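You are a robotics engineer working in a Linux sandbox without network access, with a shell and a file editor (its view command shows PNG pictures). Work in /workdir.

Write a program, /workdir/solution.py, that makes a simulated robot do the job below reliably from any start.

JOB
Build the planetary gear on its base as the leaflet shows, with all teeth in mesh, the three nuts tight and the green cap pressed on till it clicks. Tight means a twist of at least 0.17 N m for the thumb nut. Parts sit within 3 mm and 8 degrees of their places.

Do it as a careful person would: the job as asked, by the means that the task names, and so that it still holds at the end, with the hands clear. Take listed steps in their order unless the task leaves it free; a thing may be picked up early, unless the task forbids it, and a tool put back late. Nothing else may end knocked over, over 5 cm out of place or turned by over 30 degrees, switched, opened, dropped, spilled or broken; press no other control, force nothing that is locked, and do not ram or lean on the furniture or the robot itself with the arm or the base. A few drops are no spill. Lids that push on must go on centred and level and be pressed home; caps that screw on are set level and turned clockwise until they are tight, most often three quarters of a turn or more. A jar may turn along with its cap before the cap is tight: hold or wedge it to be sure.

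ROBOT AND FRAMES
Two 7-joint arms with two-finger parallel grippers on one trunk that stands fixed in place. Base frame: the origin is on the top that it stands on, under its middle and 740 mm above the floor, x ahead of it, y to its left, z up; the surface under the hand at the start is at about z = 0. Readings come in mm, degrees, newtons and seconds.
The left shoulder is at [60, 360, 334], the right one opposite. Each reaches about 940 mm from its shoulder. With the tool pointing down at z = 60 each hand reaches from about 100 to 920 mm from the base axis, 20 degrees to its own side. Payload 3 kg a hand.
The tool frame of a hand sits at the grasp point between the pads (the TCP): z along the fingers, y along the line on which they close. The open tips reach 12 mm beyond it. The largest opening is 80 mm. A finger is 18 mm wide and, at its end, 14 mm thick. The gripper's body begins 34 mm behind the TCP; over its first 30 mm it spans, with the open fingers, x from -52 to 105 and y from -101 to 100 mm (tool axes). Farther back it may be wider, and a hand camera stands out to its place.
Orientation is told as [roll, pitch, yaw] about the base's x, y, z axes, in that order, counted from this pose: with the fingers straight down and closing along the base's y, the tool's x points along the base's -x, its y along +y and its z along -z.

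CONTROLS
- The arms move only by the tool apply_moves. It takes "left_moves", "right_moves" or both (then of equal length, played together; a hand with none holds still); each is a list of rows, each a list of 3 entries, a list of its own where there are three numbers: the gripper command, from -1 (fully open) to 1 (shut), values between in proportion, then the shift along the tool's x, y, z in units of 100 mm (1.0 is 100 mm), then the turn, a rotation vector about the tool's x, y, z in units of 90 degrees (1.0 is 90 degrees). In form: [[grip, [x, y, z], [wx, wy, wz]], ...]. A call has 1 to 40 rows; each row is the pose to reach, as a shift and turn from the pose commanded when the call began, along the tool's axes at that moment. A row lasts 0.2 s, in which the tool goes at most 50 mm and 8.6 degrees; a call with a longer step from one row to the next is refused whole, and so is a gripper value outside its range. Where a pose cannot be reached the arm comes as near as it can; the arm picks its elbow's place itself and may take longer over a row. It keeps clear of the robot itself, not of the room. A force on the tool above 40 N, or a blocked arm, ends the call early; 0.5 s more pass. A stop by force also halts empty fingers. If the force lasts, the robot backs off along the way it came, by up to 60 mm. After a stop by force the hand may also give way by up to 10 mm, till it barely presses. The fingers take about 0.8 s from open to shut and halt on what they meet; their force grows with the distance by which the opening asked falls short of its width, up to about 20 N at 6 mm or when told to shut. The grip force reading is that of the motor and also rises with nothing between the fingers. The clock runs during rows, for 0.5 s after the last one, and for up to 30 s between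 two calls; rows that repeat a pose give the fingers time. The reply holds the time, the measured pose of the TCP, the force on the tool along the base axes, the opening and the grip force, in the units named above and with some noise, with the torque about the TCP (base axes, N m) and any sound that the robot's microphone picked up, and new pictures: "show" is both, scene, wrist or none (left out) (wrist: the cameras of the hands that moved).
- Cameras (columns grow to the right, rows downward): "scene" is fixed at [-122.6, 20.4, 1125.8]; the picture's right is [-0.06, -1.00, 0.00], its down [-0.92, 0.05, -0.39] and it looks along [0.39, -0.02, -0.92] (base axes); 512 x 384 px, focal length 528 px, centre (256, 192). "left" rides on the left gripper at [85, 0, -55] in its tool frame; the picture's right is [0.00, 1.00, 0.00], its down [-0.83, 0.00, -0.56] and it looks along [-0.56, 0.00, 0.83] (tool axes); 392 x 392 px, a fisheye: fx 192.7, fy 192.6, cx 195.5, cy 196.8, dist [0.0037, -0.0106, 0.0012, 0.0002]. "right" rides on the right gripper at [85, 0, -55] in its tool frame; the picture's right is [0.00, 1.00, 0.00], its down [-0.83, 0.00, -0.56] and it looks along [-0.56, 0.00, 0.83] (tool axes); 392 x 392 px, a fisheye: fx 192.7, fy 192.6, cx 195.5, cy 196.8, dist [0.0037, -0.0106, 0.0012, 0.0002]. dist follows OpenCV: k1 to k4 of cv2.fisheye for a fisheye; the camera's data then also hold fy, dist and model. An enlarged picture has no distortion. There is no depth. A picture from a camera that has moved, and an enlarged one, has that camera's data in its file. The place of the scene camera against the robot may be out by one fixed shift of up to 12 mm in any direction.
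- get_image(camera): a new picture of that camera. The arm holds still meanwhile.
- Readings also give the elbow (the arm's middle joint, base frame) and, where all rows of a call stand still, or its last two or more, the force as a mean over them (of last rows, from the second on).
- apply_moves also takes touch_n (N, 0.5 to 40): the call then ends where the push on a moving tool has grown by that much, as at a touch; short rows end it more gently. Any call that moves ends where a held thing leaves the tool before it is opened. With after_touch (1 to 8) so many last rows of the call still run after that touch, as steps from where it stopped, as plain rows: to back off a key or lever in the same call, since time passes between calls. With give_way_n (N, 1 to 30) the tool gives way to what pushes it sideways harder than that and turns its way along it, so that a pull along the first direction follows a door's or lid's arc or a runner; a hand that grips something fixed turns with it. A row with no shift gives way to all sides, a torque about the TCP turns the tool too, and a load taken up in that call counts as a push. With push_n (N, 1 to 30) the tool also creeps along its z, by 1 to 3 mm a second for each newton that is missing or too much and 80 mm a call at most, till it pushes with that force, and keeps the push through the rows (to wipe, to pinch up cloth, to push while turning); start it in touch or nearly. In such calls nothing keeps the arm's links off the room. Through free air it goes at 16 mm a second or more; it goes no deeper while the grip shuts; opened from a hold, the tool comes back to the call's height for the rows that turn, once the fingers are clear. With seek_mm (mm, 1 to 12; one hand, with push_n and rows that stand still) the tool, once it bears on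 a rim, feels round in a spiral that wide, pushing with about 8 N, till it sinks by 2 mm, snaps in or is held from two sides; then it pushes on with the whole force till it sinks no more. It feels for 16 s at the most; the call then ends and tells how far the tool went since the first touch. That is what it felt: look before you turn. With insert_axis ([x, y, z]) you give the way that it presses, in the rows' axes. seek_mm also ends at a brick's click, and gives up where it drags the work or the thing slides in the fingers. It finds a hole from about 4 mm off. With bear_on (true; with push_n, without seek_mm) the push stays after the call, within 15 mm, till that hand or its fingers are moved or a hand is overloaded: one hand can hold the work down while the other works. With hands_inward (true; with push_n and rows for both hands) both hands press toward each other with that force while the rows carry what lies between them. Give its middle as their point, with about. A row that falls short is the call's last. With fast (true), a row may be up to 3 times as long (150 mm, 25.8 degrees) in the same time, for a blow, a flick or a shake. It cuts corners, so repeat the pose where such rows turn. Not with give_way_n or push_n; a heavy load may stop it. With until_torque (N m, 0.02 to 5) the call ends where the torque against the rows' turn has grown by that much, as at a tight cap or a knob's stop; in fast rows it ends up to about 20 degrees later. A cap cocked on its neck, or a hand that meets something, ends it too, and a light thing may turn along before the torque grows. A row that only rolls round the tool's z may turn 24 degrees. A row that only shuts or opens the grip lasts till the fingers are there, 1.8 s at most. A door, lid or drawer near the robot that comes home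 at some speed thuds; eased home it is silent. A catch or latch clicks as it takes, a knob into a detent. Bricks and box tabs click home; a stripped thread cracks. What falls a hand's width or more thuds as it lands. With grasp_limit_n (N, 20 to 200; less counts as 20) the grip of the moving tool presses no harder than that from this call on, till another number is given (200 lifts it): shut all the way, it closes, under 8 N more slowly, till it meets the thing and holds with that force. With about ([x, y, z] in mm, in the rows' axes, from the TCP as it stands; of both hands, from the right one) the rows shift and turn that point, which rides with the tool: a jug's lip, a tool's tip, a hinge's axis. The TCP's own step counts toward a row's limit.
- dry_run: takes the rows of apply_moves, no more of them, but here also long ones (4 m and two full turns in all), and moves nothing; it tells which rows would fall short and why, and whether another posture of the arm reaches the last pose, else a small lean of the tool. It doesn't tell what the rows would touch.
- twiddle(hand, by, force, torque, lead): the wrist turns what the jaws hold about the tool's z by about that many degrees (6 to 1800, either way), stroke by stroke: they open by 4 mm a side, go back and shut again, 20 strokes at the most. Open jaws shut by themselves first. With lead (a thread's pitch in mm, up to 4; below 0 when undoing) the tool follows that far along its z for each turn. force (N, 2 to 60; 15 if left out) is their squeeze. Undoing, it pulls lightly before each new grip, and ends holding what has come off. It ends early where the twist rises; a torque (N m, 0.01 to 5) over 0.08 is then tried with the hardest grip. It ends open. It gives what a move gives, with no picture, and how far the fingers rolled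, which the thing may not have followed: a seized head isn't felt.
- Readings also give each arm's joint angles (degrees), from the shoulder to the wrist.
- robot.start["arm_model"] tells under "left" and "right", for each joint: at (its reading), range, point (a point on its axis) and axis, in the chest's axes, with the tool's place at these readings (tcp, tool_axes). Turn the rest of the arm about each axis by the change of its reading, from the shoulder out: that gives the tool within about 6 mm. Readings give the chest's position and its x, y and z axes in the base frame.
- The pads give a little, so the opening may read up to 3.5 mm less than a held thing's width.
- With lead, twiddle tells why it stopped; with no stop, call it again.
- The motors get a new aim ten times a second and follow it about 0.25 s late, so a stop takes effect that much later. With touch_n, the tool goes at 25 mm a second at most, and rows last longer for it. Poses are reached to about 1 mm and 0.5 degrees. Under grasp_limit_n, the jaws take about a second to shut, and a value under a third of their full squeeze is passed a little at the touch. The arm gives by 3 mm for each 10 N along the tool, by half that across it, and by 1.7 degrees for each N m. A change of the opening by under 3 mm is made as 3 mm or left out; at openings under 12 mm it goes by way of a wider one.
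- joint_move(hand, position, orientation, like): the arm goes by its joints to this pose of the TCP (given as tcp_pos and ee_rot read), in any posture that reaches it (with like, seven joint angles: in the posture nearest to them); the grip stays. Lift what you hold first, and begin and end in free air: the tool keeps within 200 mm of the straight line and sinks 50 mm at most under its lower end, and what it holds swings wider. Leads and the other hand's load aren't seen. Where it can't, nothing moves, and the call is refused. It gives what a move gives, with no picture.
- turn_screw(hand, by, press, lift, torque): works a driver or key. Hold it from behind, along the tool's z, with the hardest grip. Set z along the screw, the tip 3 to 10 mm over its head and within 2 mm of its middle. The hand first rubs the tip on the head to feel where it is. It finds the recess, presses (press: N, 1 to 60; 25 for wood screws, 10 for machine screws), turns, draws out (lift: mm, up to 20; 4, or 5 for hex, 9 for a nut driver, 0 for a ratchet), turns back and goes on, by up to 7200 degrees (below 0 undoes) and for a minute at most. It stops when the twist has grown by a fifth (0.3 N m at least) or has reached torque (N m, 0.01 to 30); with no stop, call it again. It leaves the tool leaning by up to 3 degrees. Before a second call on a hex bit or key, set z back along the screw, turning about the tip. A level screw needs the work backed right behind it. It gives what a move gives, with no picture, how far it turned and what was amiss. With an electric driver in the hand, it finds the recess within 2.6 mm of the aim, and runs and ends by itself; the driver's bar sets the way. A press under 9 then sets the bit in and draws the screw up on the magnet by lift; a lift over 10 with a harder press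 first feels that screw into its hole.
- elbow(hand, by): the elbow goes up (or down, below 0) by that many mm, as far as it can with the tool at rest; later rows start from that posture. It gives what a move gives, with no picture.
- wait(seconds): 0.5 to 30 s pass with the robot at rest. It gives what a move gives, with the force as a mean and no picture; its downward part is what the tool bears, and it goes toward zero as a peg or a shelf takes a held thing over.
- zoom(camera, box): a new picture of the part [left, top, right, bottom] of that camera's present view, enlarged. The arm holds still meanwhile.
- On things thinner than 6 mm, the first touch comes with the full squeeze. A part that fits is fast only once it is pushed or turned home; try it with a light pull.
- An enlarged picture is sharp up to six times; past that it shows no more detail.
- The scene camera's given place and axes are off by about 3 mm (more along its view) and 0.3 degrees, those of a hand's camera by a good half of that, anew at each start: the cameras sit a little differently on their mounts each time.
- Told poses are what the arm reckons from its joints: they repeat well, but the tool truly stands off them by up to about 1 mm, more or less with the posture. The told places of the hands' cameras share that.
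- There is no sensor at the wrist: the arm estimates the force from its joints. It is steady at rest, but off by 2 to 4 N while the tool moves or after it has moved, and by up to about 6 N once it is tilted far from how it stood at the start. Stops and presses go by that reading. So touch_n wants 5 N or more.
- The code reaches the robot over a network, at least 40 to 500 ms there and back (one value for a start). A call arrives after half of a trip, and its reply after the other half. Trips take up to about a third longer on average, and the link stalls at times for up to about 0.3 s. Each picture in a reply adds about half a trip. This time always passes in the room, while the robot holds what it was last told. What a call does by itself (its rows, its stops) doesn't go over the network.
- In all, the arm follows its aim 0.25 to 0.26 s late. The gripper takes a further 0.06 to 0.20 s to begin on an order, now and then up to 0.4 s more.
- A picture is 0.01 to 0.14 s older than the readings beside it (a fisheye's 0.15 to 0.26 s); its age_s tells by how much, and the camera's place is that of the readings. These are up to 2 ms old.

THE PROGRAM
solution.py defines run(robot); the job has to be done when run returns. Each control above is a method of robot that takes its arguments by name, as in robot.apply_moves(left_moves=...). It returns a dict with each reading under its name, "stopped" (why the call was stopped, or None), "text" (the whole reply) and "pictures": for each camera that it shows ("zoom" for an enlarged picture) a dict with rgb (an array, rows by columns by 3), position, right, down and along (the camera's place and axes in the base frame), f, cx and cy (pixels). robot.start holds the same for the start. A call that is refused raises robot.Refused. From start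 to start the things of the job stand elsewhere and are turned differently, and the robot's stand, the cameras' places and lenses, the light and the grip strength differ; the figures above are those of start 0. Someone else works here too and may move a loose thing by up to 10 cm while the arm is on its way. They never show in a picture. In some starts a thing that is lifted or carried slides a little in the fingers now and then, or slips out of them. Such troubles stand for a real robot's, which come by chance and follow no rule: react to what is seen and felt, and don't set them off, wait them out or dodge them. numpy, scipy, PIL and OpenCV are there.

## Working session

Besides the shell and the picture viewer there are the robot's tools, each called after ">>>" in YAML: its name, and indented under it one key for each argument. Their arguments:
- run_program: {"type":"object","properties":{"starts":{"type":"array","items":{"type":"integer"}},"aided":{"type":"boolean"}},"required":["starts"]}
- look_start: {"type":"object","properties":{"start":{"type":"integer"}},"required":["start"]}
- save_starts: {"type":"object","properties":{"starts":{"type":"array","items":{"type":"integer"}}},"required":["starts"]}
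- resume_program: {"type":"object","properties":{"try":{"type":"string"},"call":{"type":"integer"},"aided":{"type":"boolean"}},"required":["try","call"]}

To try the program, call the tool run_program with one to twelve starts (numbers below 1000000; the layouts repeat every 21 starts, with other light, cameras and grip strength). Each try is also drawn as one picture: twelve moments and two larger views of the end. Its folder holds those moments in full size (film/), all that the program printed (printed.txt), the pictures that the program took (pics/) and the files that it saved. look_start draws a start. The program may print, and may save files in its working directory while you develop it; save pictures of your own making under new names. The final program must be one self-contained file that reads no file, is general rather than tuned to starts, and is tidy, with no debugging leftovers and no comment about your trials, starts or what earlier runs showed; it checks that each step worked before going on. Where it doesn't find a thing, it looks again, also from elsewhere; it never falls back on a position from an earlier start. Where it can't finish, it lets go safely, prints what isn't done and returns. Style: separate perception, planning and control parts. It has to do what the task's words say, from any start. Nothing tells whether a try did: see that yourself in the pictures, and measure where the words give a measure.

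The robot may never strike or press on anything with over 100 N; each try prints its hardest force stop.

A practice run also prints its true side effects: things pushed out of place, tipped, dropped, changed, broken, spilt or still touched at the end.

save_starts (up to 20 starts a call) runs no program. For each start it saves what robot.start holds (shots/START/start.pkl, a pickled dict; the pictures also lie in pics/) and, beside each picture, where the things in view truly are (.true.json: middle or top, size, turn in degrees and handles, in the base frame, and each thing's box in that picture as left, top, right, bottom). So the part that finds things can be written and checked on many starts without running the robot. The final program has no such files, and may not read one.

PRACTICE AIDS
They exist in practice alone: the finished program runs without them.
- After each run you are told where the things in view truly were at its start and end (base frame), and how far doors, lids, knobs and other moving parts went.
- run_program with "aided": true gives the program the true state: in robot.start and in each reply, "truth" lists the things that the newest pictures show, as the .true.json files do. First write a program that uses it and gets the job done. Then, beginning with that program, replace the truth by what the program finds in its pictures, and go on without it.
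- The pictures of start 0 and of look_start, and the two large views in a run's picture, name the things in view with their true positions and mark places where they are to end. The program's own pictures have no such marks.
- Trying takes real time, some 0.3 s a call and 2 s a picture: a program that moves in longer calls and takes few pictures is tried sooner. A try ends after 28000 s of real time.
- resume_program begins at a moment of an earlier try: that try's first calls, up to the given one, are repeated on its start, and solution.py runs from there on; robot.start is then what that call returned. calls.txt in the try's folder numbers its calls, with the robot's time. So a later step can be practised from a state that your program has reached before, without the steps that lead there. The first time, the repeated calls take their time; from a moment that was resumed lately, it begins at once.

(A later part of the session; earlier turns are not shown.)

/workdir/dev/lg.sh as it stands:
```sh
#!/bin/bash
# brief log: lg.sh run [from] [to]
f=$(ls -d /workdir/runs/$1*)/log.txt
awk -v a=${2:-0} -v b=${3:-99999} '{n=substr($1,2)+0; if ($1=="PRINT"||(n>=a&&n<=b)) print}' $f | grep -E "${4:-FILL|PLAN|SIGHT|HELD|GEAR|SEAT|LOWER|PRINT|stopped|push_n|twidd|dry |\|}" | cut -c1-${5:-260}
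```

```bash
cd /workdir; ls runs/014_start9 | head -100; dev/lg.sh 014_start9 430 700 "." 420 | head -330
```

```text
L0330_sight_planet.jpg
L0330_sight_planet.pkl
L0335_survey.jpg
L0335_survey.pkl
L0336_survey.jpg
L0336_survey.pkl
L0341_sight_planet.jpg
L0341_sight_planet.pkl
L0356_sight_planet.jpg
L0356_sight_planet.pkl
L0365_held_planet.jpg
L0365_held_planet.pkl
L0373_check.jpg
L0373_check.pkl
L0379_sight_sun.jpg
L0379_sight_sun.pkl
L0394_sight_sun.jpg
L0394_sight_sun.pkl
L0403_held_sun.jpg
L0403_held_sun.pkl
L0411_check.jpg
L0411_check.pkl
L0416_sight_bridge.jpg
L0416_sight_bridge.pkl
L0425_held_bridge.jpg
L0425_held_bridge.pkl
L0433_check.jpg
L0433_check.pkl
L0440_sight_nut.jpg
L0440_sight_nut.pkl
L0449_held_nut.jpg
L0449_held_nut.pkl
L0453_nut.jpg
L0453_nut.pkl
L0455_nut.jpg
L0455_nut.pkl
L0457_nut.jpg
L0457_nut.pkl
L0459_nut.jpg
L0459_nut.pkl
L0461_nut.jpg
L0461_nut.pkl
L0463_nut.jpg
L0463_nut.pkl
L0465_nut.jpg
L0465_nut.pkl
L0469_check.jpg
L0469_check.pkl
L0477_sight_nut.jpg
L0477_sight_nut.pkl
L0486_held_nut.jpg
L0486_held_nut.pkl
L0502_survey.jpg
L0502_survey.pkl
L0503_survey.jpg
L0503_survey.pkl
L0509_sight_nut.jpg
L0509_sight_nut.pkl
L0518_held_nut.jpg
L0518_held_nut.pkl
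L0529_check.jpg
L0529_check.pkl
L0533_sight_wheel.jpg
L0533_sight_wheel.pkl
L0548_sight_wheel.jpg
L0548_sight_wheel.pkl
L0557_held_wheel.jpg
L0557_held_wheel.pkl
L0573_check.jpg
L0573_check.pkl
L0578_sight_cap.jpg
L0578_sight_cap.pkl
L0587_held_cap.jpg
L0587_held_cap.pkl
L0603_survey.jpg
L0603_survey.pkl
L0604_survey.jpg
L0604_survey.pkl
L0607_survey.jpg
L0607_survey.pkl
L0610_survey.jpg
L0610_survey.pkl
L0613_survey.jpg
L0613_survey.pkl
L0616_survey.jpg
L0616_survey.pkl
L0619_survey.jpg
L0619_survey.pkl
L0622_survey.jpg
L0622_survey.pkl
L0627_survey.jpg
L0627_survey.pkl
L0628_survey.jpg
L0628_survey.pkl
L0631_survey.jpg
L0631_survey.pkl
L0634_survey.jpg
L0634_survey.pkl
L0637_survey.jpg
L0637_survey.pkl
PRINT the planet is not where it was
[430 645]   apply r 1  [278.4, 60.0, 85.5] [0.2, 0.0, 60.1] F [-0.6, -0.2, -0.1] T [-0.03, -0.03, 0.24] o 23.4 q7 -6.6  
[431 646]   apply r 4  [278.5, 60.0, 113.2] [0.3, 0.0, 60.1] F [-1.2, -0.9, -1.0] T [-0.06, -0.08, -0.05] o 23.4 q7 -4.0  
[432 649]   apply r 8  [317.9, 128.8, 152.8] [0.2, 0.1, 60.0] F [-0.8, -0.5, -0.4] T [-0.08, -0.08, -0.07] o 23.4 q7 -4.9  
[433 649]   zoom {'camera': 'right', 'box': [114, 42, 274, 203]}
[433 649] GEAR cpu 0.7 base 0.56 [295.18  90.12   2.67] yaw -0.12 tilt 0.15 moved [-0.37 -0.24  0.67]
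[433 649]        carrier 1 0.40 (-0.1,-1.0) -1.0 | ring 1 0.56 (0.3,-0.2) -0.1 | p1c 0.53 (-0.4,-0.7) 0.5 | p1b 0.53 (0.3,-0.7) 3.7 | sun 1 0.91 (0.8,-1.3) -4.0 | carrier 2 0.55 (1.4,-0.3) -5.7 | ring 2 0.66 (0.8,0.2) -0.2 | p2c 0.74 (-1.9,-1.4) 8.7 | p2a 0.75 (3.1,-1.4) 8.2 | p2b 0.74 (0.7,2.8) 7.9 | sun 2 0.64 (0.3,-0.1) -16.5 | bridge 0.74 (0.5,0.2) -0.1
[433 649] === FILL ['nut a', 'nut b', 'nut c']
[434 652]   apply r 7  [317.8, 128.0, 199.9] [0.2, 0.0, 60.0] F [-0.6, -0.4, -1.6] T [-0.09, -0.13, 0.08] o 23.4 q7 -2.4  
[435 658]   apply r 27  [341.3, -644.2, 297.7] [0.1, -0.1, -44.9] F [-1.0, 0.6, -1.0] T [-0.26, -0.05, 0.04] o 23.4 q7 26.0  
[437 658] PLAN nut a left cost 3.3 lean 0.0 [437.44 266.41  17.  ] [389. -14.  17. -26.] -> [369.22  89.87  96.67] [410. -41.  97.   1.]
[439 663]   apply l 18  [470.9, 238.3, 80.8] [-0.1, -0.1, -40.1] F [0.8, -1.7, -1.3] T [0.32, 0.16, -0.12] o 39.3 q7 -8.5  
[440 663]   zoom {'camera': 'left', 'box': [158, 104, 233, 177]}
[440 663] SIGHT nut support 0.91 [437.05 267.32   0.  ] yaw -0.0 tilt 0.0 moved [-0.39  0.91  0.  ]
[442 663] PLAN nut a left cost 3.3 lean 0.0 [437.05 267.32  17.  ] [388. -14.  17. -26.] -> [369.22  89.87  96.67] [410. -41.  97.   1.]
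[443 666]   apply l 8  [435.4, 267.8, 47.4] [-0.1, -0.1, -40.2] F [1.9, -1.5, -0.9] T [0.29, 0.22, -0.08] o 39.3 q7 -4.1  
[444 667]   apply l 2  [435.6, 268.0, 37.3] [-0.1, 0.0, -40.2] F [2.1, -1.2, -0.1] T [0.2, 0.21, -0.11] o 39.3 q7 -1.6  
[445 668]   apply l 5 {'touch_n': 8.0} [436.2, 267.9, 16.0] [-0.1, -0.1, -40.1] F [1.3, -1.6, -0.4] T [0.19, 0.01, -0.03] o 39.3 q7 2.5  
[446 670]   apply l 2  [436.2, 267.9, 16.1] [-0.1, -0.1, -40.1] F [1.3, -1.7, -0.2] T [0.21, -0.02, -0.04] o 23.7 q7 2.5  
[447 673]   apply l 14  [367.7, 90.8, 125.6] [-0.2, 0.0, -40.1] F [1.5, 0.1, -1.7] T [0.03, 0.05, -0.09] o 23.7 q7 2.4  
[448 674]   apply l 1  [368.1, 90.6, 121.0] [-0.2, -0.1, -40.1] F [1.7, 0.1, -1.8] T [0.06, 0.03, -0.1] o 23.7 q7 4.1  
[449 674]   zoom {'camera': 'left', 'box': [143, 179, 248, 285]}
[449 674]    HELD nut 1.00  shift [ 0.66  0.06 -0.15] turn [-0.03 -0.03 -0.  ]
[449 674] GEAR cpu 0.3 base 0.84 [295.24  90.02   3.09] yaw 0.22 tilt 0.15 moved [ 0.01 -0.    1.09]
[449 674]        ring 1 0.50 (0.3,-0.1) -0.2 | ring 2 0.77 (0.5,0.2) -0.4 | bridge 0.99 (0.3,0.2) -0.3
[449 674] SEAT [369.04  90.46  96.05] [ -0.13  -0.07 -40.22]
[450 676]   apply l 2  [368.4, 90.4, 112.9] [-0.1, -0.1, -40.2] F [2.3, -1.5, -0.9] T [0.29, 0.22, -0.13] o 23.7 q7 7.3  
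[451 677]   apply l 2  [368.7, 90.9, 108.7] [-0.2, -0.1, -40.2] F [1.9, -0.6, -1.8] T [0.2, 0.14, -0.07] o 23.7 q7 8.7  
[452 679]   apply l 6 {'touch_n': 5.0} [368.7, 90.5, 102.8] [-0.1, -0.1, -40.2] F [1.8, 0.2, -1.0] T [0.28, 0.14, -0.08] o 23.7 q7 10.9 stopped in row 6 (left hand): the force on the tool changed by as much 
[452 679] LOWER short 6.75 off [-0.34  0.04  6.75]
[453 679]   zoom {'camera': 'left', 'box': [144, 204, 248, 307]}
[453 679] HEIGHT nut 0.98 [369.    90.34  86.62] tcp [368.7  90.5 102.8]
[454 720]   twidd l 0 {'hand': 'left', 'by': 720, 'lead': 1.0, 'torque': 0.28} [369.8, 89.9, 101.0] [-0.4, 0.2, 138.7] F [1.6, -1.3, -1.8] T [0.08, 0.07, 0.11] o 37.7 q7 -152.2  fingers rolled: 720.0 | strokes: 5
[454 720] TEXT eft_mean force: [1.57, -1.33, -1.76] / left_torque: [0.08, 0.07, 0.11] / left_opening: 37.7 / left_grip_force: 0.0 / left_joint angles: [-31.4, 17.0, 65.4, 152.0, -38.9, 25.6, -152.2] / left_elbow: [206.0, 361.0, 626.2] / right_tcp_pos: [341.7, -644.1, 297.7] / right_ee_rot: [0.1, -0.1, -44.8] / right_ft_force: [-1.1, 0.7, -0.9] / right_mean force: [-1.1, 0.64, -0.86] / right_torque: [-0.25, -0.05, 0.0
[455 720]   zoom {'camera': 'left', 'box': [144, 204, 248, 307]}
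[455 720] HEIGHT nut 1.00 [370.82  88.9   84.99] tcp [369.8  89.9 101. ]
[456 770]   twidd l 0 {'hand': 'left', 'by': 720, 'lead': 1.0, 'torque': 0.28} [369.7, 89.8, 99.9] [-1.1, 0.2, 138.5] F [0.6, 0.8, 0.4] T [0.01, -0.05, -0.03] o 37.7 q7 -155.5  fingers rolled: 720.0 | strokes: 5
[456 770] TEXT eft_mean force: [0.62, 0.86, 0.48] / left_torque: [0.01, -0.05, -0.03] / left_opening: 37.7 / left_grip_force: 0.1 / left_joint angles: [-24.9, 13.8, 60.1, 152.5, -33.9, 23.9, -155.5] / left_elbow: [194.9, 343.8, 631.0] / right_tcp_pos: [341.7, -644.1, 297.7] / right_ee_rot: [0.1, -0.1, -44.8] / right_ft_force: [-1.3, 0.5, -1.0] / right_mean force: [-1.21, 0.41, -0.97] / right_torque: [-0.26, -0.1, 0.0
[457 770]   zoom {'camera': 'left', 'box': [144, 204, 248, 307]}
[457 770] HEIGHT nut 0.99 [370.83  88.84  83.13] tcp [369.7  89.8  99.9]
[458 820]   twidd l 0 {'hand': 'left', 'by': 720, 'lead': 1.0, 'torque': 0.28} [369.5, 90.0, 100.8] [-1.2, -0.5, 137.8] F [2.1, -2.1, -0.5] T [0.11, 0.05, 0.0] o 37.7 q7 -160.7  fingers rolled: 720.0 | strokes: 5
[458 820] TEXT  left_mean force: [2.13, -2.0, -0.42] / left_torque: [0.11, 0.05, 0.0] / left_opening: 37.7 / left_grip_force: 0.0 / left_joint angles: [-18.9, 11.4, 55.3, 152.7, -27.5, 23.5, -160.7] / left_elbow: [184.9, 330.9, 634.9] / right_tcp_pos: [341.7, -644.1, 297.7] / right_ee_rot: [0.1, -0.1, -44.8] / right_ft_force: [-1.3, 0.3, -0.8] / right_mean force: [-1.26, 0.26, -0.8] / right_torque: [-0.22, -0.09, 0.0
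[459 820]   zoom {'camera': 'left', 'box': [144, 204, 248, 306]}
[459 820] HEIGHT nut 0.97 [370.76  89.08  81.11] tcp [369.5  90.  100.8]
[460 877]   twidd l 0 {'hand': 'left', 'by': 720, 'lead': 1.0, 'torque': 0.28} [371.5, 89.2, 102.9] [-0.8, -0.4, 137.5] F [0.7, -1.3, -1.6] T [0.28, -0.03, 0.14] o 36.9 q7 -165.5  fingers rolled: 720.0 | strokes: 5
[460 877] TEXT eft_mean force: [0.34, -1.85, -1.29] / left_torque: [0.28, -0.03, 0.14] / left_opening: 36.9 / left_grip_force: 0.0 / left_joint angles: [-13.6, 9.6, 50.8, 152.9, -21.7, 22.8, -165.5] / left_elbow: [175.9, 322.1, 637.2] / right_tcp_pos: [341.7, -644.1, 297.7] / right_ee_rot: [0.1, -0.1, -44.8] / right_ft_force: [-1.2, 0.4, -0.8] / right_mean force: [-1.23, 0.4, -0.77] / right_torque: [-0.22, -0.07, 0.0
[461 877]   zoom {'camera': 'left', 'box': [144, 204, 248, 307]}
[461 877] HEIGHT nut 0.99 [370.45  88.77  80.97] tcp [371.5  89.2 102.9]
[462 930]   twidd l 0 {'hand': 'left', 'by': 720, 'lead': 1.0, 'torque': 0.28} [369.5, 90.0, 103.8] [-0.9, -0.8, 136.3] F [0.8, -1.0, 0.5] T [0.2, 0.02, 0.0] o 37.7 q7 -167.1  fingers rolled: 720.0 | strokes: 5
[462 930] TEXT  / left_mean force: [0.84, -0.98, 0.62] / left_torque: [0.2, 0.02, 0.0] / left_opening: 37.7 / left_grip_force: 0.0 / left_joint angles: [-13.6, 9.1, 51.1, 153.1, -20.8, 23.3, -167.1] / left_elbow: [173.3, 321.1, 638.0] / right_tcp_pos: [341.7, -644.1, 297.7] / right_ee_rot: [0.1, -0.1, -44.8] / right_ft_force: [-1.2, 0.4, -1.0] / right_mean force: [-1.25, 0.36, -0.94] / right_torque: [-0.26, -0.07, 0.
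[463 930]   zoom {'camera': 'left', 'box': [144, 204, 248, 306]}
[463 930] HEIGHT nut 0.97 [370.45  89.09  80.97] tcp [369.5  90.  103.8]
[464 967]   twidd l 0 {'hand': 'left', 'by': 720, 'lead': 1.0, 'torque': 0.28} [371.0, 89.5, 103.0] [-1.1, -0.3, 173.4] F [-1.5, -2.2, -0.4] T [0.17, -0.39, -0.24] o 37.4 q7 -132.5 the twist at the wrist rose to the torque asked for fingers rolled: 317.0 | strokes: 4
[464 967] TEXT 9, -0.24] / left_opening: 37.4 / left_grip_force: 0.0 / left_joint angles: [-7.4, 8.4, 45.3, 153.0, -17.7, 22.8, -132.5] / left_elbow: [170.0, 315.1, 638.0] / right_tcp_pos: [341.7, -644.1, 297.7] / right_ee_rot: [0.1, -0.1, -44.8] / right_ft_force: [-1.2, 0.3, -0.9] / right_mean force: [-1.23, 0.37, -0.92] / right_torque: [-0.27, -0.06, 0.04] / right_opening: 23.4 / right_grip_force: 0.1 / right_joint
[465 967]   zoom {'camera': 'left', 'box': [145, 204, 249, 306]}
[465 967] HEIGHT nut 0.98 [370.89  89.61  81.06] tcp [371.   89.5 103. ]
[466 968]   apply l 1  [371.0, 89.5, 103.0] [-1.1, -0.3, 173.4] F [-1.5, -2.2, -0.3] T [0.18, -0.39, -0.23] o 31.5 q7 -132.5  
[467 969]   apply l 4  [370.7, 88.9, 130.8] [-1.0, -0.2, 173.4] F [-1.1, -0.9, -1.6] T [0.09, -0.25, -0.23] o 31.5 q7 -142.8  
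[468 973]   apply l 14  [266.8, 54.9, 153.0] [0.0, 0.2, -129.0] F [0.1, 0.5, -1.3] T [0.14, -0.03, 0.05] o 31.5 q7 -93.7  
[469 973]   zoom {'camera': 'left', 'box': [111, 38, 276, 203]}
[469 973] GEAR cpu 0.7 base 0.69 [295.23  88.96   2.62] yaw -0.00 tilt 0.31 moved [ 0.01 -1.06  0.62]
[469 973]        ring 1 0.45 (0.0,-0.1) -0.4 | p1a 0.46 (1.2,-0.7) 2.3 | p1c 0.62 (-0.3,-0.8) 0.4 | carrier 2 0.48 (1.1,-0.8) -5.7 | ring 2 0.63 (0.6,0.3) -0.3 | p2c 0.63 (-2.0,-1.5) 8.3 | p2a 0.79 (3.1,-1.6) 8.3 | p2b 0.60 (0.4,3.0) 8.0 | sun 2 0.67 (0.2,-0.2) -17.3 | bridge 0.70 (0.6,0.2) -0.2 | nut a 0.74 (0.7,-0.3) -0.0
[469 973] === FILL ['nut b', 'nut c']
[470 976]   apply l 7  [266.9, 54.7, 199.9] [0.0, 0.2, -129.0] F [0.0, -0.2, -1.3] T [0.19, -0.02, -0.13] o 31.5 q7 -96.1  
[471 982]   apply l 25  [380.3, 594.8, 294.1] [-0.2, -0.2, 29.8] F [0.9, -1.1, 0.7] T [0.28, 0.0, 0.01] o 31.5 q7 -19.7  
[472 983]   apply l 4  [343.3, 642.6, 299.7] [-0.1, -0.1, 44.9] F [-0.3, -1.3, -1.7] T [0.35, -0.26, -0.1] o 31.5 q7 -11.7  
[474 983] PLAN nut c right cost 3.4 lean 0.0 [ 398.29 -417.43   17.  ] [343. -10.  17.  50.] -> [258.21  25.09  96.62] [433.  63.  97. -13.]
[476 988]   apply r 17  [461.6, -363.3, 79.6] [-0.3, -0.2, 40.2] F [-0.9, -1.4, 0.0] T [0.01, -0.07, 0.15] o 39.3 q7 -9.7  
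[477 988]   zoom {'camera': 'right', 'box': [149, 46, 243, 127]}
[477 988] SIGHT nut support 0.96 [ 397.4  -416.27    0.  ] yaw -0.0 tilt 0.0 moved [-0.88  1.16  0.  ]
[479 988] PLAN nut c right cost 3.4 lean 0.0 [ 397.4  -416.27   17.  ] [342.  -9.  17.  49.] -> [258.21  25.09  96.62] [433.  63.  97. -13.]
[480 991]   apply r 9  [395.3, -416.7, 46.1] [-0.2, -0.2, 40.2] F [-0.3, -0.4, 0.3] T [-0.06, 0.05, 0.04] o 39.3 q7 -6.7  
[481 992]   apply r 2  [396.1, -417.3, 35.9] [-0.3, -0.2, 40.2] F [-0.4, -0.5, 0.8] T [0.04, 0.06, 0.09] o 39.3 q7 -2.1  
[482 994]   apply r 5 {'touch_n': 8.0} [395.7, -416.6, 15.6] [-0.3, -0.2, 40.2] F [-0.7, -0.6, 0.4] T [-0.03, -0.07, 0.04] o 39.3 q7 8.6  
[483 995]   apply r 2  [395.9, -416.8, 15.6] [0.1, 0.1, 40.1] F [-1.2, -0.7, 0.5] T [-0.06, -0.15, 0.06] o 23.7 q7 7.3  
[484 1000]   apply r 21  [255.0, 23.0, 125.3] [0.2, 0.0, 50.1] F [-0.4, -0.4, -1.0] T [-0.16, 0.1, 0.1] o 23.7 q7 42.5  
[485 1000]   apply r 1  [255.1, 22.9, 120.1] [0.2, 0.0, 50.1] F [-0.5, -0.3, -0.4] T [-0.2, 0.12, 0.24] o 23.7 q7 43.2  
[486 1000]   zoom {'camera': 'right', 'box': [143, 185, 244, 287]}
[486 1000]    HELD nut 0.96  shift [ 1.36 -0.02 -0.53] turn [-0.01 -0.16 -0.  ]
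[486 1000] GEAR cpu 0.6 base 0.69 [293.88  89.37   2.88] yaw 0.33 tilt 0.27 moved [-1.34  0.19  0.88]
[486 1000]        ring 1 0.79 (0.4,0.2) -0.4 | p1b 0.67 (0.4,-0.2) 5.2 | sun 1 0.38 (1.4,-1.3) -6.8 | carrier 2 0.60 (1.0,-0.5) -5.2 | ring 2 0.79 (0.7,0.6) -0.3 | p2c 0.64 (-1.7,-0.8) 8.7 | p2b 0.85 (1.0,3.0) 7.8 | sun 2 1.00 (0.9,0.8) -17.6 | bridge 0.96 (0.5,0.4) -0.3
[486 1000] SEAT [257.21  24.81  94.95] [ 0.09  0.26 50.1 ]
[487 1002]   apply r 2  [255.9, 24.6, 111.5] [0.2, 0.1, 50.1] F [-0.5, -0.7, -0.2] T [-0.14, -0.04, 0.18] o 23.7 q7 47.6  
[488 1004]   apply r 2  [257.0, 24.5, 107.9] [0.2, 0.0, 50.1] F [-0.9, -1.1, -0.5] T [-0.03, 0.08, 0.12] o 23.7 q7 48.9  
[489 1006]   apply r 6 {'touch_n': 5.0} [257.4, 24.8, 101.2] [0.2, 0.5, 50.1] F [-1.0, -0.5, -0.5] T [-0.04, -0.09, 0.05] o 23.7 q7 51.9 stopped in row 6 (right hand): the force on the tool changed by as muc 
[489 1006] LOWER short 6.25 off [ 0.19 -0.01  6.25]
[490 1070]   twidd r 0 {'hand': 'right', 'by': 1800, 'lead': 1.0, 'torque': 0.28} [258.6, 25.9, 100.0] [0.5, 0.0, -9.7] F [-1.4, -0.1, 0.1] T [-0.1, -0.12, 0.09] o 37.7 q7 112.9  fingers rolled: 600.0 | strokes: 8
[490 1070] TEXT left_mean force: [-0.21, -0.87, -1.58] / left_torque: [0.32, -0.16, -0.07] / left_opening: 31.5 / left_grip_force: 0.1 / left_joint angles: [-73.7, -26.7, 27.8, 147.8, 14.6, 56.8, -11.7] / left_elbow: [74.9, 276.2, 648.9] / right_tcp_pos: [258.6, 25.9, 100.0] / right_ee_rot: [0.5, 0.0, -9.7] / right_ft_force: [-1.4, -0.1, 0.1] / right_mean force: [-1.36, -0.3, 0.15] / right_torque: [-0.1, -0.12, 0.09]
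[491 1131]   twidd r 0 {'hand': 'right', 'by': 1800, 'lead': 1.0, 'torque': 0.28} [258.3, 26.0, 99.9] [-0.3, -0.5, -15.5] F [-0.6, -1.4, -0.2] T [-0.01, -0.06, 0.09] o 38.0 q7 118.7  fingers rolled: 700.0 | strokes: 6
[491 1131] TEXT ean force: [-0.06, -0.74, -1.25] / left_torque: [0.28, -0.15, -0.08] / left_opening: 31.5 / left_grip_force: 0.1 / left_joint angles: [-73.6, -26.6, 27.7, 147.9, 14.5, 56.8, -11.6] / left_elbow: [74.9, 276.2, 648.9] / right_tcp_pos: [258.3, 26.0, 99.9] / right_ee_rot: [-0.3, -0.5, -15.5] / right_ft_force: [-0.6, -1.4, -0.2] / right_mean force: [-0.51, -1.39, -0.34] / right_torque: [-0.01, -0.06, 0.09]
< truncated lines 191-266 >
...25.9] F [0.9, -1.6, 0.2] T [0.37, 0.03, 0.09] o 67.1 q7 -43.1  
[554 1648]   apply l 2  [380.0, 349.1, 29.7] [-0.2, 0.1, -25.9] F [0.9, -1.6, 0.3] T [0.36, 0.03, 0.1] o 51.2 q7 -43.2  
[555 1651]   apply l 16  [296.6, 89.5, 129.3] [-0.3, 0.3, -27.6] F [1.1, -1.9, -1.0] T [0.36, 0.06, 0.0] o 51.2 q7 21.5  
[556 1652]   apply l 1  [296.4, 89.6, 124.6] [-0.3, 0.3, -27.6] F [1.8, -2.6, -0.2] T [0.36, 0.11, -0.01] o 51.2 q7 21.3  
[557 1652]   zoom {'camera': 'left', 'box': [135, 171, 257, 294]}
[557 1652]    HELD wheel 0.78  shift [-0.08  0.24 -0.03] turn [-0.25 -0.5  -0.  ]
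[557 1652] GEAR cpu 0.6 base 0.00 [294.52  89.98   2.66] yaw -0.11 tilt 0.09 moved [-0.9   0.77  0.66]
[557 1652]        ring 1 0.64 (0.3,0.1) -0.1 | p1a 0.71 (1.2,-0.3) 1.5 | p1c 0.78 (-0.1,-0.6) 0.3 | sun 1 0.67 (1.4,-0.5) -4.6 | carrier 2 0.25 (0.8,-1.0) -5.4 | ring 2 0.75 (0.9,0.7) -0.4 | p2c 0.77 (-1.7,-1.1) 9.7 | p2a 0.83 (3.3,-1.4) 8.4 | p2b 0.90 (0.8,3.0) 8.2 | sun 2 0.66 (0.7,0.1) -16.7 | bridge 0.93 (0.7,0.4) -0.2 | nut a 0.94 (1.3,-0.0) 0.0
[557 1652] SEAT [295.54  89.97 103.33] [ -0.45   0.6  -26.94]
[558 1654]   apply l 2  [295.5, 90.0, 115.0] [-0.3, 0.3, -27.1] F [1.1, -1.4, -0.3] T [0.25, 0.12, -0.12] o 51.2 q7 21.5  
[559 1655]   apply l 2  [295.6, 90.0, 111.0] [-0.3, 0.3, -27.1] F [1.2, -0.8, -0.1] T [0.19, 0.15, -0.11] o 51.2 q7 21.3  
[560 1657]   apply l 6 {'touch_n': 5.0} [296.1, 89.8, 107.5] [-0.7, 0.6, -26.6] F [1.7, -0.4, -0.4] T [0.17, 0.06, -0.05] o 51.2 q7 20.2 stopped in row 6 (left hand): the force on the tool changed by as much 
[560 1657] LOWER short 4.17 off [ 0.56 -0.17  4.17]
[561 1658]   apply l 1  [296.0, 89.7, 113.4] [-0.7, 0.6, -26.6] F [2.2, -0.8, -1.7] T [0.18, 0.12, -0.12] o 51.2 q7 20.6  
[561 1658] SEAT [295.54  89.97 103.33] [-0.45  0.6  -6.94]
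[562 1660]   apply l 7  [295.3, 89.7, 114.8] [-0.5, 0.8, -7.0] F [1.7, -0.9, -0.8] T [0.09, 0.02, -0.12] o 51.2 q7 40.2  
[563 1661]   apply l 2  [295.3, 89.7, 111.3] [-0.5, 0.8, -7.0] F [0.6, -1.7, -0.2] T [0.2, -0.08, -0.13] o 51.2 q7 40.0  
[564 1663]   apply l 6 {'touch_n': 5.0} [295.3, 89.6, 107.5] [-0.4, 0.8, -7.0] F [0.5, -0.8, 0.9] T [0.14, -0.04, -0.14] o 51.2 q7 39.8 stopped in row 6 (left hand): the force on the tool changed by as much 
[564 1663] LOWER short 4.17 off [-0.24 -0.37  4.17]
[565 1664]   apply l 1  [295.3, 89.9, 113.1] [-0.4, 0.8, -7.0] F [0.1, -1.2, 0.4] T [0.19, -0.11, -0.15] o 51.2 q7 40.1  
[565 1664] SEAT [295.54  89.97 103.33] [ -0.45   0.6  -46.94]
[566 1667]   apply l 14  [295.4, 89.9, 115.3] [-0.4, 0.8, -46.8] F [1.2, -1.4, -0.9] T [0.12, 0.09, -0.07] o 51.2 q7 1.7  
[567 1668]   apply l 2  [295.4, 89.7, 111.4] [-0.4, 0.8, -46.7] F [1.5, -0.3, -0.8] T [0.08, 0.11, 0.03] o 51.2 q7 1.6  
[568 1670]   apply l 6 {'touch_n': 5.0} [295.6, 89.9, 104.0] [-0.5, 0.3, -47.2] F [0.7, -1.3, -1.0] T [0.21, 0.01, 0.01] o 51.2 q7 0.5  
[569 1671]   apply l 1 {'touch_n': 8.0} [295.6, 90.0, 104.1] [-0.5, 0.3, -47.2] F [0.8, -1.3, -1.0] T [0.21, 0.01, -0.03] o 51.2 q7 0.5  
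[569 1671] LOWER short 0.77 off [0.06 0.03 0.77]
[570 1672]   apply l 1  [295.6, 90.0, 104.1] [-0.5, 0.3, -47.2] F [0.7, -1.3, -0.6] T [0.24, 0.02, 0.01] o 59.3 q7 0.5  
[571 1673]   apply l 4  [295.9, 90.7, 131.7] [-0.5, 0.3, -47.2] F [0.5, -3.9, -1.1] T [0.5, -0.01, -0.05] o 59.3 q7 1.5  
[572 1676]   apply l 8  [325.1, 57.0, 152.5] [-0.1, -0.2, -47.2] F [0.8, -1.4, -1.4] T [0.16, 0.03, 0.0] o 59.3 q7 2.1  
[573 1676]   zoom {'camera': 'left', 'box': [114, 37, 279, 204]}
[573 1676] GEAR cpu 0.9 base 0.62 [294.79  89.78   2.58] yaw 0.05 tilt 0.21 moved [-0.63  0.57  0.58]
[573 1676]        ring 1 0.52 (0.7,0.1) -0.2 | p1a 0.75 (1.6,-0.5) 2.1 | p1b 0.40 (1.3,-0.7) 6.6 | carrier 2 0.87 (0.8,-0.6) -6.4 | ring 2 0.56 (1.2,0.4) -0.3 | p2c 0.73 (-1.5,-1.5) 9.2 | p2a 0.72 (3.6,-1.5) 7.9 | p2b 0.71 (1.1,3.2) 8.1 | bridge 0.68 (1.0,0.3) -0.2 | nut a 0.73 (1.6,-0.2) -0.0 | nut c 0.85 (1.1,-0.1) -0.0 | nut b 0.87 (1.0,0.6) 0.0 | wheel 0.79 (0.6,0.2) 3.0
[573 1676] === FILL ['cap']
[575 1676] PLAN cap left cost 5.6 lean 0.0 [483.75 578.19  21.5 ] [477.  27.  22. -47.] -> [295.23  90.01 115.08] [358. -49. 115.  19.]
[577 1682]   apply l 20  [565.1, 549.1, 87.6] [0.1, 0.1, -20.2] F [0.8, 0.5, 1.3] T [-0.05, -0.04, 0.03] o 36.1 q7 -55.9  
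[578 1682]   zoom {'camera': 'left', 'box': [152, 44, 238, 115]}
[578 1682] SIGHT cap support 1.00 [483.52 580.77   0.  ] yaw 0.0 tilt 0.0 moved [-0.24  2.58  0.  ]
[580 1682] PLAN cap left cost 5.6 lean 0.0 [483.52 580.77  21.5 ] [478.  28.  22. -48.] -> [295.23  90.01 115.08] [358. -49. 115.  19.]
[581 1685]   apply l 9  [484.7, 580.3, 56.4] [0.1, 0.1, -20.2] F [0.0, -1.1, 0.8] T [0.26, 0.09, -0.02] o 36.1 q7 -66.1  
[582 1686]   apply l 2  [485.3, 580.7, 45.8] [0.1, 0.1, -20.2] F [0.5, 0.5, 0.8] T [0.16, 0.07, -0.11] o 36.1 q7 -67.3  
[583 1688]   apply l 5 {'touch_n': 8.0} [484.6, 580.5, 21.9] [0.1, 0.1, -20.2] F [1.1, -0.5, 0.8] T [0.27, 0.0, -0.21] o 36.1 q7 -69.6  
[584 1689]   apply l 2  [484.6, 580.5, 22.0] [-0.2, -0.4, -20.2] F [1.3, -0.5, 0.0] T [0.23, 0.03, -0.28] o 20.5 q7 -70.3  
[585 1694]   apply l 20  [296.2, 89.5, 144.2] [-0.2, -0.5, -30.4] F [2.1, 0.5, -0.1] T [0.16, 0.11, -0.03] o 20.5 q7 21.8  
[586 1694]   apply l 1  [296.1, 89.8, 139.7] [-0.2, -0.5, -30.4] F [1.9, 0.2, 0.5] T [0.19, 0.0, 0.03] o 20.5 q7 21.6  
[587 1694]   zoom {'camera': 'left', 'box': [143, 173, 246, 277]}
[587 1694]    HELD cap 0.75 SLID shift [-4.5   0.26  2.32] turn [ -0.29 -20.98   0.02]
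[587 1694] GEAR cpu 0.6 base 0.00 [294.45  90.01   2.73] yaw -0.12 tilt 0.07 moved [-0.2   0.18  0.73]
[587 1694]        ring 1 0.86 (0.8,0.0) -0.1 | p1c 0.92 (0.1,-0.7) -0.1 | ring 2 0.76 (1.3,0.6) -0.4 | p2c 0.79 (-1.2,-1.5) 8.2 | p2a 0.75 (3.5,-1.3) 8.0 | sun 2 0.82 (0.3,-0.1) -18.1 | bridge 0.88 (1.1,0.3) -0.3 | wheel 0.82 (0.4,0.2) 3.0
[587 1694] SEAT [299.55  87.41 117.63] [ -0.51  20.58 -30.26]
[588 1698]   apply l 8  [299.4, 86.7, 131.9] [-0.4, 20.3, -30.3] F [3.0, -0.4, 0.3] T [0.27, 0.33, -0.2] o 20.5 q7 10.0  
[589 1699]   apply l 3  [299.9, 87.5, 127.4] [-0.4, 20.2, -30.3] F [2.9, -0.5, 1.0] T [0.16, 0.36, -0.24] o 20.5 q7 9.7  
[590 1701]   apply l 6 {'touch_n': 5.0} [300.0, 87.4, 120.8] [-0.5, 20.6, -30.1] F [2.1, 1.3, 0.1] T [0.12, 0.28, -0.27] o 20.5 q7 9.0  
[591 1702]   apply l 1 {'touch_n': 8.0} [300.3, 87.2, 118.9] [-0.6, 20.6, -30.1] F [1.5, 1.1, 2.1] T [0.04, 0.28, -0.35] o 20.5 q7 8.9  
[591 1702] LOWER short 1.27 off [ 0.75 -0.21  1.27]
[592 1703]   apply l 1  [299.9, 88.0, 118.0] [-0.5, 20.6, -30.1] F [1.3, 0.8, -0.3] T [0.12, 0.21, -0.34] o 28.6 q7 8.8  
[593 1704]   apply l 4  [308.1, 82.9, 144.8] [-0.5, 20.6, -30.1] F [0.8, 0.1, -1.7] T [0.25, 0.15, -0.26] o 28.6 q7 10.1  
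[594 1705]   apply l 2  [308.1, 82.9, 144.4] [-0.5, 20.6, -30.1] F [0.9, 0.0, -1.4] T [0.24, 0.17, -0.27] o 0.0 q7 10.1  
[595 1707]   apply l 4  [296.1, 90.3, 131.7] [-0.5, 20.6, -30.1] F [2.0, 0.4, -0.1] T [0.11, 0.17, -0.21] o 0.0 q7 10.0  
[596 1709]   apply l 6 {'touch_n': 6.0} [295.8, 90.0, 125.3] [-0.5, 20.6, -30.1] F [1.6, -0.2, -1.2] T [0.02, 0.22, -0.21] o 0.0 q7 9.6 stopped in row 6 (left hand): the force on the tool changed by as much heard: snap
[597 1712]   apply l 15 {'push_n': 29} [295.9, 89.8, 124.1] [-0.6, 19.8, -30.1] F [4.2, 1.2, 31.4] T [0.02, -0.01, -0.24] o 0.0 q7 9.7  
PRINT time: 1712.2
[598 1714]   apply l 4  [291.1, 92.3, 142.6] [-0.5, 20.6, -30.1] F [1.5, -0.3, -2.6] T [0.09, 0.26, -0.25] o 0.0 q7 11.0  
PRINT the left arm was stopped: fell short
[599 1716]   apply l 7  [291.8, 92.4, 199.8] [-0.5, 20.5, -30.1] F [2.8, 1.7, 0.0] T [-0.05, 0.26, -0.08] o 79.8 q7 13.8  
[600 1719]   apply l 13  [430.9, 300.2, 329.9] [-0.1, 20.1, 0.1] F [0.9, -1.4, -0.4] T [0.28, 0.17, -0.12] o 79.8 q7 14.9  
[601 1720]   apply r 1  [341.9, -642.8, 300.9] [0.0, -0.3, -45.1] F [-0.7, 0.0, 0.1] T [-0.12, -0.05, -0.01] o 79.8 q7 50.5  
[602 1723]   apply r 15  [429.6, -299.9, 329.9] [-0.3, 20.0, -0.1] F [-1.2, -2.4, -0.9] T [0.08, -0.07, 0.04] o 79.8 q7 51.0  
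[603 1723]   get_image {'camera': 'left'}
[604 1723]   get_image {'camera': 'right'}
[605 1733]   apply r 15  [341.8, -642.8, 301.4] [-0.1, -0.1, -44.9] F [-1.0, -1.3, -1.2] T [0.05, -0.07, 0.0] o 79.8 q7 50.3  
[606 1736]   apply l 10  [430.9, 209.9, 210.0] [-0.1, 20.1, 0.1] F [1.8, -1.2, 1.1] T [0.08, 0.09, -0.23] o 79.8 q7 16.5  
[607 1736]   get_image {'camera': 'left'}
[608 1745]   apply l 17  [343.2, 642.9, 299.6] [-0.2, 0.2, 45.0] F [1.5, 0.1, -0.5] T [0.12, 0.04, -0.02] o 79.8 q7 21.5  
[609 1750]   apply r 22  [430.2, -30.0, 208.7] [-0.4, 19.8, -0.3] F [-0.2, -3.0, 0.1] T [0.16, 0.13, 0.0] o 79.8 q7 76.2  
[610 1750]   get_image {'camera': 'right'}
[611 1762]   apply r 22  [341.7, -642.8, 300.9] [-0.3, -0.3, -45.1] F [-0.9, -1.0, -0.6] T [0.09, 0.06, 0.11] o 79.8 q7 50.4  
[612 1765]   apply l 13  [450.6, 509.7, 219.8] [0.2, 20.0, 0.3] F [1.1, 0.0, 1.5] T [0.24, 0.12, -0.12] o 79.8 q7 -12.0  
[613 1765]   get_image {'camera': 'left'}
[614 1777]   apply l 13  [343.5, 642.6, 299.8] [-0.2, 0.1, 45.1] F [0.3, -2.0, 0.5] T [0.36, -0.06, -0.07] o 79.8 q7 21.8  
[615 1780]   apply r 14  [450.0, -330.4, 220.2] [0.0, 20.0, -0.4] F [-0.2, -2.4, 0.4] T [0.11, -0.01, 0.03] o 79.8 q7 49.7  
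[616 1780]   get_image {'camera': 'right'}
[617 1793]   apply r 14  [341.3, -643.0, 301.3] [-0.1, -0.4, -45.2] F [0.0, -0.2, -0.8] T [-0.13, 0.15, 0.05] o 79.8 q7 50.3  
[618 1798]   apply l 19  [380.4, 149.4, 259.3] [-0.2, 19.9, 0.1] F [0.9, -0.5, -1.6] T [0.29, 0.22, -0.12] o 79.8 q7 27.3  
[619 1798]   get_image {'camera': 'left'}
[620 1814]   apply l 19  [343.4, 642.7, 299.8] [-0.1, 0.3, 45.1] F [1.7, -2.3, 0.3] T [0.55, 0.25, 0.06] o 79.8 q7 21.9  
[621 1819]   apply r 24  [379.8, 30.3, 259.2] [-0.4, 20.0, -0.3] F [-1.1, -2.9, 0.1] T [0.09, -0.11, -0.08] o 79.8 q7 81.3  
[622 1819]   get_image {'camera': 'right'}
[622 1819] SURVEY base [294.44  90.05   2.73] yaw -0.1 tilt 0.0 leaflet [520.  90.   4.] []
[622 1819] === FILL ['cap']
[622 1819] PLAN none
PRINT no cap is within reach
[623 1833]   apply r 1  [379.8, 30.3, 259.2] [-0.4, 20.0, -0.3] F [-1.1, -2.9, 0.1] T [0.09, -0.11, -0.08] o 79.8 q7 81.3  
[624 1836]   apply r 14  [429.0, -299.9, 329.7] [-0.1, 19.9, -0.2] F [-1.0, -1.9, -0.6] T [0.12, 0.1, 0.12] o 79.8 q7 56.1  
[625 1837]   apply l 1  [343.7, 642.6, 299.6] [0.0, 0.3, 45.0] F [1.8, -1.8, -0.2] T [0.45, 0.22, 0.02] o 79.8 q7 21.9  
[626 1841]   apply l 15  [430.6, 299.5, 329.9] [0.1, 19.9, 0.1] F [0.8, 0.7, 1.1] T [0.11, 0.12, -0.07] o 79.8 q7 14.4  
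[627 1841]   get_image {'camera': 'left'}
[628 1841]   get_image {'camera': 'right'}
[629 1850]   apply r 15  [342.1, -643.1, 301.1] [-0.2, -0.2, -44.9] F [-0.6, -1.4, -0.2] T [-0.02, 0.05, 0.0] o 79.8 q7 50.5  
[630 1852]   apply l 10  [430.7, 209.5, 209.6] [0.1, 19.9, 0.1] F [0.0, 0.1, 0.0] T [0.09, 0.09, -0.09] o 79.8 q7 16.6  
[631 1852]   get_image {'camera': 'left'}
[632 1862]   apply l 17  [343.2, 643.0, 299.3] [-0.2, 0.0, 45.0] F [2.2, -1.5, 0.1] T [0.34, 0.33, -0.03] o 79.8 q7 21.2  
[633 1867]   apply r 22  [430.4, -30.5, 209.0] [0.0, 19.8, -0.3] F [-1.3, -2.3, -0.8] T [0.13, -0.05, 0.03] o 79.8 q7 76.5  
[634 1867]   get_image {'camera': 'right'}
[635 1879]   apply r 22  [341.7, -643.2, 300.9] [0.1, -0.1, -44.9] F [0.3, 0.0, 0.6] T [-0.19, 0.14, -0.01] o 79.8 q7 50.3  
[636 1882]   apply l 13  [450.1, 510.5, 219.6] [-0.1, 20.1, -0.2] F [1.3, 1.1, -0.1] T [0.09, 0.08, 0.09] o 79.8 q7 -12.8  
[637 1882]   get_image {'camera': 'left'}
[638 1894]   apply l 13  [343.4, 642.8, 299.6] [-0.1, 0.2, 44.9] F [2.4, -0.3, -1.4] T [0.17, 0.19, -0.03] o 79.8 q7 21.1  
[639 1897]   apply r 14  [449.5, -329.9, 220.0] [-0.3, 19.7, -0.4] F [-1.8, -2.1, 0.0] T [0.15, -0.14, 0.04] o 79.8 q7 50.1  
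[640 1897]   get_image {'camera': 'right'}
[641 1909]   apply r 14  [341.6, -643.0, 301.0] [0.0, -0.2, -44.9] F [-0.8, 0.2, -0.7] T [-0.12, 0.01, 0.06] o 79.8 q7 50.2  
[642 1914]   apply l 19  [380.1, 150.2, 259.7] [-0.1, 20.2, 0.2] F [0.7, -1.7, -1.0] T [0.32, 0.28, -0.11] o 79.8 q7 27.3  
[643 1914]   get_image {'camera': 'left'}
[644 1929]   apply l 19  [343.5, 643.2, 299.3] [0.0, 0.2, 44.8] F [3.5, -0.8, -0.5] T [0.31, 0.43, -0.01] o 79.8 q7 21.4  
[645 1935]   apply r 24  [379.4, 29.8, 258.1] [-0.2, 19.9, 0.0] F [-0.5, -2.6, -0.6] T [0.14, -0.11, 0.1] o 79.8 q7 81.6  
[646 1935]   get_image {'camera': 'right'}
[646 1935] SURVEY base [294.44  90.05   2.73] yaw -0.1 tilt 0.0 leaflet [520.  90.   4.] []
[646 1935] === FILL ['cap']
[646 1935] PLAN none
PRINT no cap is within reach
[647 1948]   apply r 1  [379.5, 29.7, 258.1] [-0.2, 19.9, 0.0] F [-0.6, -2.5, -0.5] T [0.13, -0.1, 0.1] o 79.8 q7 81.6  
[648 1952]   apply r 14  [428.9, -300.4, 329.8] [-0.1, 19.9, 0.0] F [-0.5, -1.5, -0.5] T [0.03, 0.03, 0.03] o 79.8 q7 56.2  
[649 1953]   apply l 1  [343.5, 643.2, 299.3] [0.0, 0.2, 44.8] F [3.4, -0.9, -0.5] T [0.24, 0.42, 0.0] o 79.8 q7 21.4  
[650 1956]   apply l 15  [429.9, 300.1, 329.4] [-0.1, 20.0, -0.2] F [1.4, 0.5, -2.3] T [0.16, 0.22, -0.12] o 79.8 q7 13.9  
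[651 1956]   get_image {'camera': 'left'}
[652 1956]   get_image {'camera': 'right'}
[653 1966]   apply r 15  [341.8, -642.7, 300.9] [0.0, -0.4, -44.9] F [-1.0, 0.4, 0.2] T [-0.23, -0.08, 0.16] o 79.8 q7 50.7  
[654 1968]   apply l 10  [430.3, 210.0, 210.0] [-0.1, 20.0, -0.1] F [1.3, -0.6, -1.1] T [0.16, 0.3, -0.03] o 79.8 q7 16.2  
[655 1968]   get_image {'camera': 'left'}
[656 1978]   apply l 17  [344.0, 642.9, 300.0] [-0.1, 0.2, 45.0] F [2.0, 0.7, -0.7] T [0.01, 0.27, -0.03] o 79.8 q7 20.8  
[657 1983]   apply r 22  [429.9, -30.1, 209.2] [-0.3, 19.9, -0.4] F [-0.7, -2.2, -0.5] T [0.14, 0.04, 0.15] o 79.8 q7 76.9  
[658 1983]   get_image {'camera': 'right'}
[659 1995]   apply r 22  [341.6, -643.1, 301.0] [0.1, -0.3, -45.1] F [-0.6, -1.5, -0.2] T [0.02, 0.13, 0.14] o 79.8 q7 50.5  
[660 1998]   apply l 13  [450.6, 510.0, 219.3] [0.1, 19.8, -0.1] F [1.8, 1.4, -0.8] T [-0.09, 0.3, -0.01] o 79.8 q7 -12.6  
[661 1998]   get_image {'camera': 'left'}
[662 2010]   apply l 13  [343.1, 643.0, 299.8] [0.0, 0.2, 45.1] F [1.3, -0.1, -1.3] T [-0.07, 0.13, -0.14] o 79.8 q7 20.8  
[663 2013]   apply r 14  [449.4, -330.2, 220.1] [-0.4, 19.8, -0.2] F [-2.0, -2.6, -0.8] T [0.21, -0.12, 0.15] o 79.8 q7 50.2  
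[664 2013]   get_image {'camera': 'right'}
[665 2026]   apply r 14  [341.5, -642.6, 300.9] [-0.1, -0.1, -45.0] F [-0.4, -0.2, -0.6] T [-0.19, 0.07, 0.1] o 79.8 q7 50.6  
[666 2031]   apply l 19  [380.3, 150.3, 260.1] [0.1, 20.2, 0.2] F [0.4, -0.2, 0.3] T [0.1, 0.09, -0.12] o 79.8 q7 26.8  
[667 2031]   get_image {'camera': 'left'}
[668 2047]   apply l 19  [343.0, 643.1, 299.5] [0.1, 0.3, 44.9] F [2.5, -0.9, -1.2] T [0.19, 0.38, -0.01] o 79.8 q7 21.0  
[669 2052]   apply r 24  [379.8, 30.2, 258.6] [-0.2, 20.0, 0.0] F [-1.3, -2.5, 0.0] T [0.15, -0.1, 0.03] o 79.8 q7 81.6  
[670 2052]   get_image {'camera': 'right'}
[670 2052] SURVEY base [294.44  90.05   2.73] yaw -0.1 tilt 0.0 leaflet [520.  90.   4.] []
[670 2052] === FILL ['cap']
[670 2052] PLAN none
PRINT no cap is within reach
PRINT Traceback (most recent call last):
```

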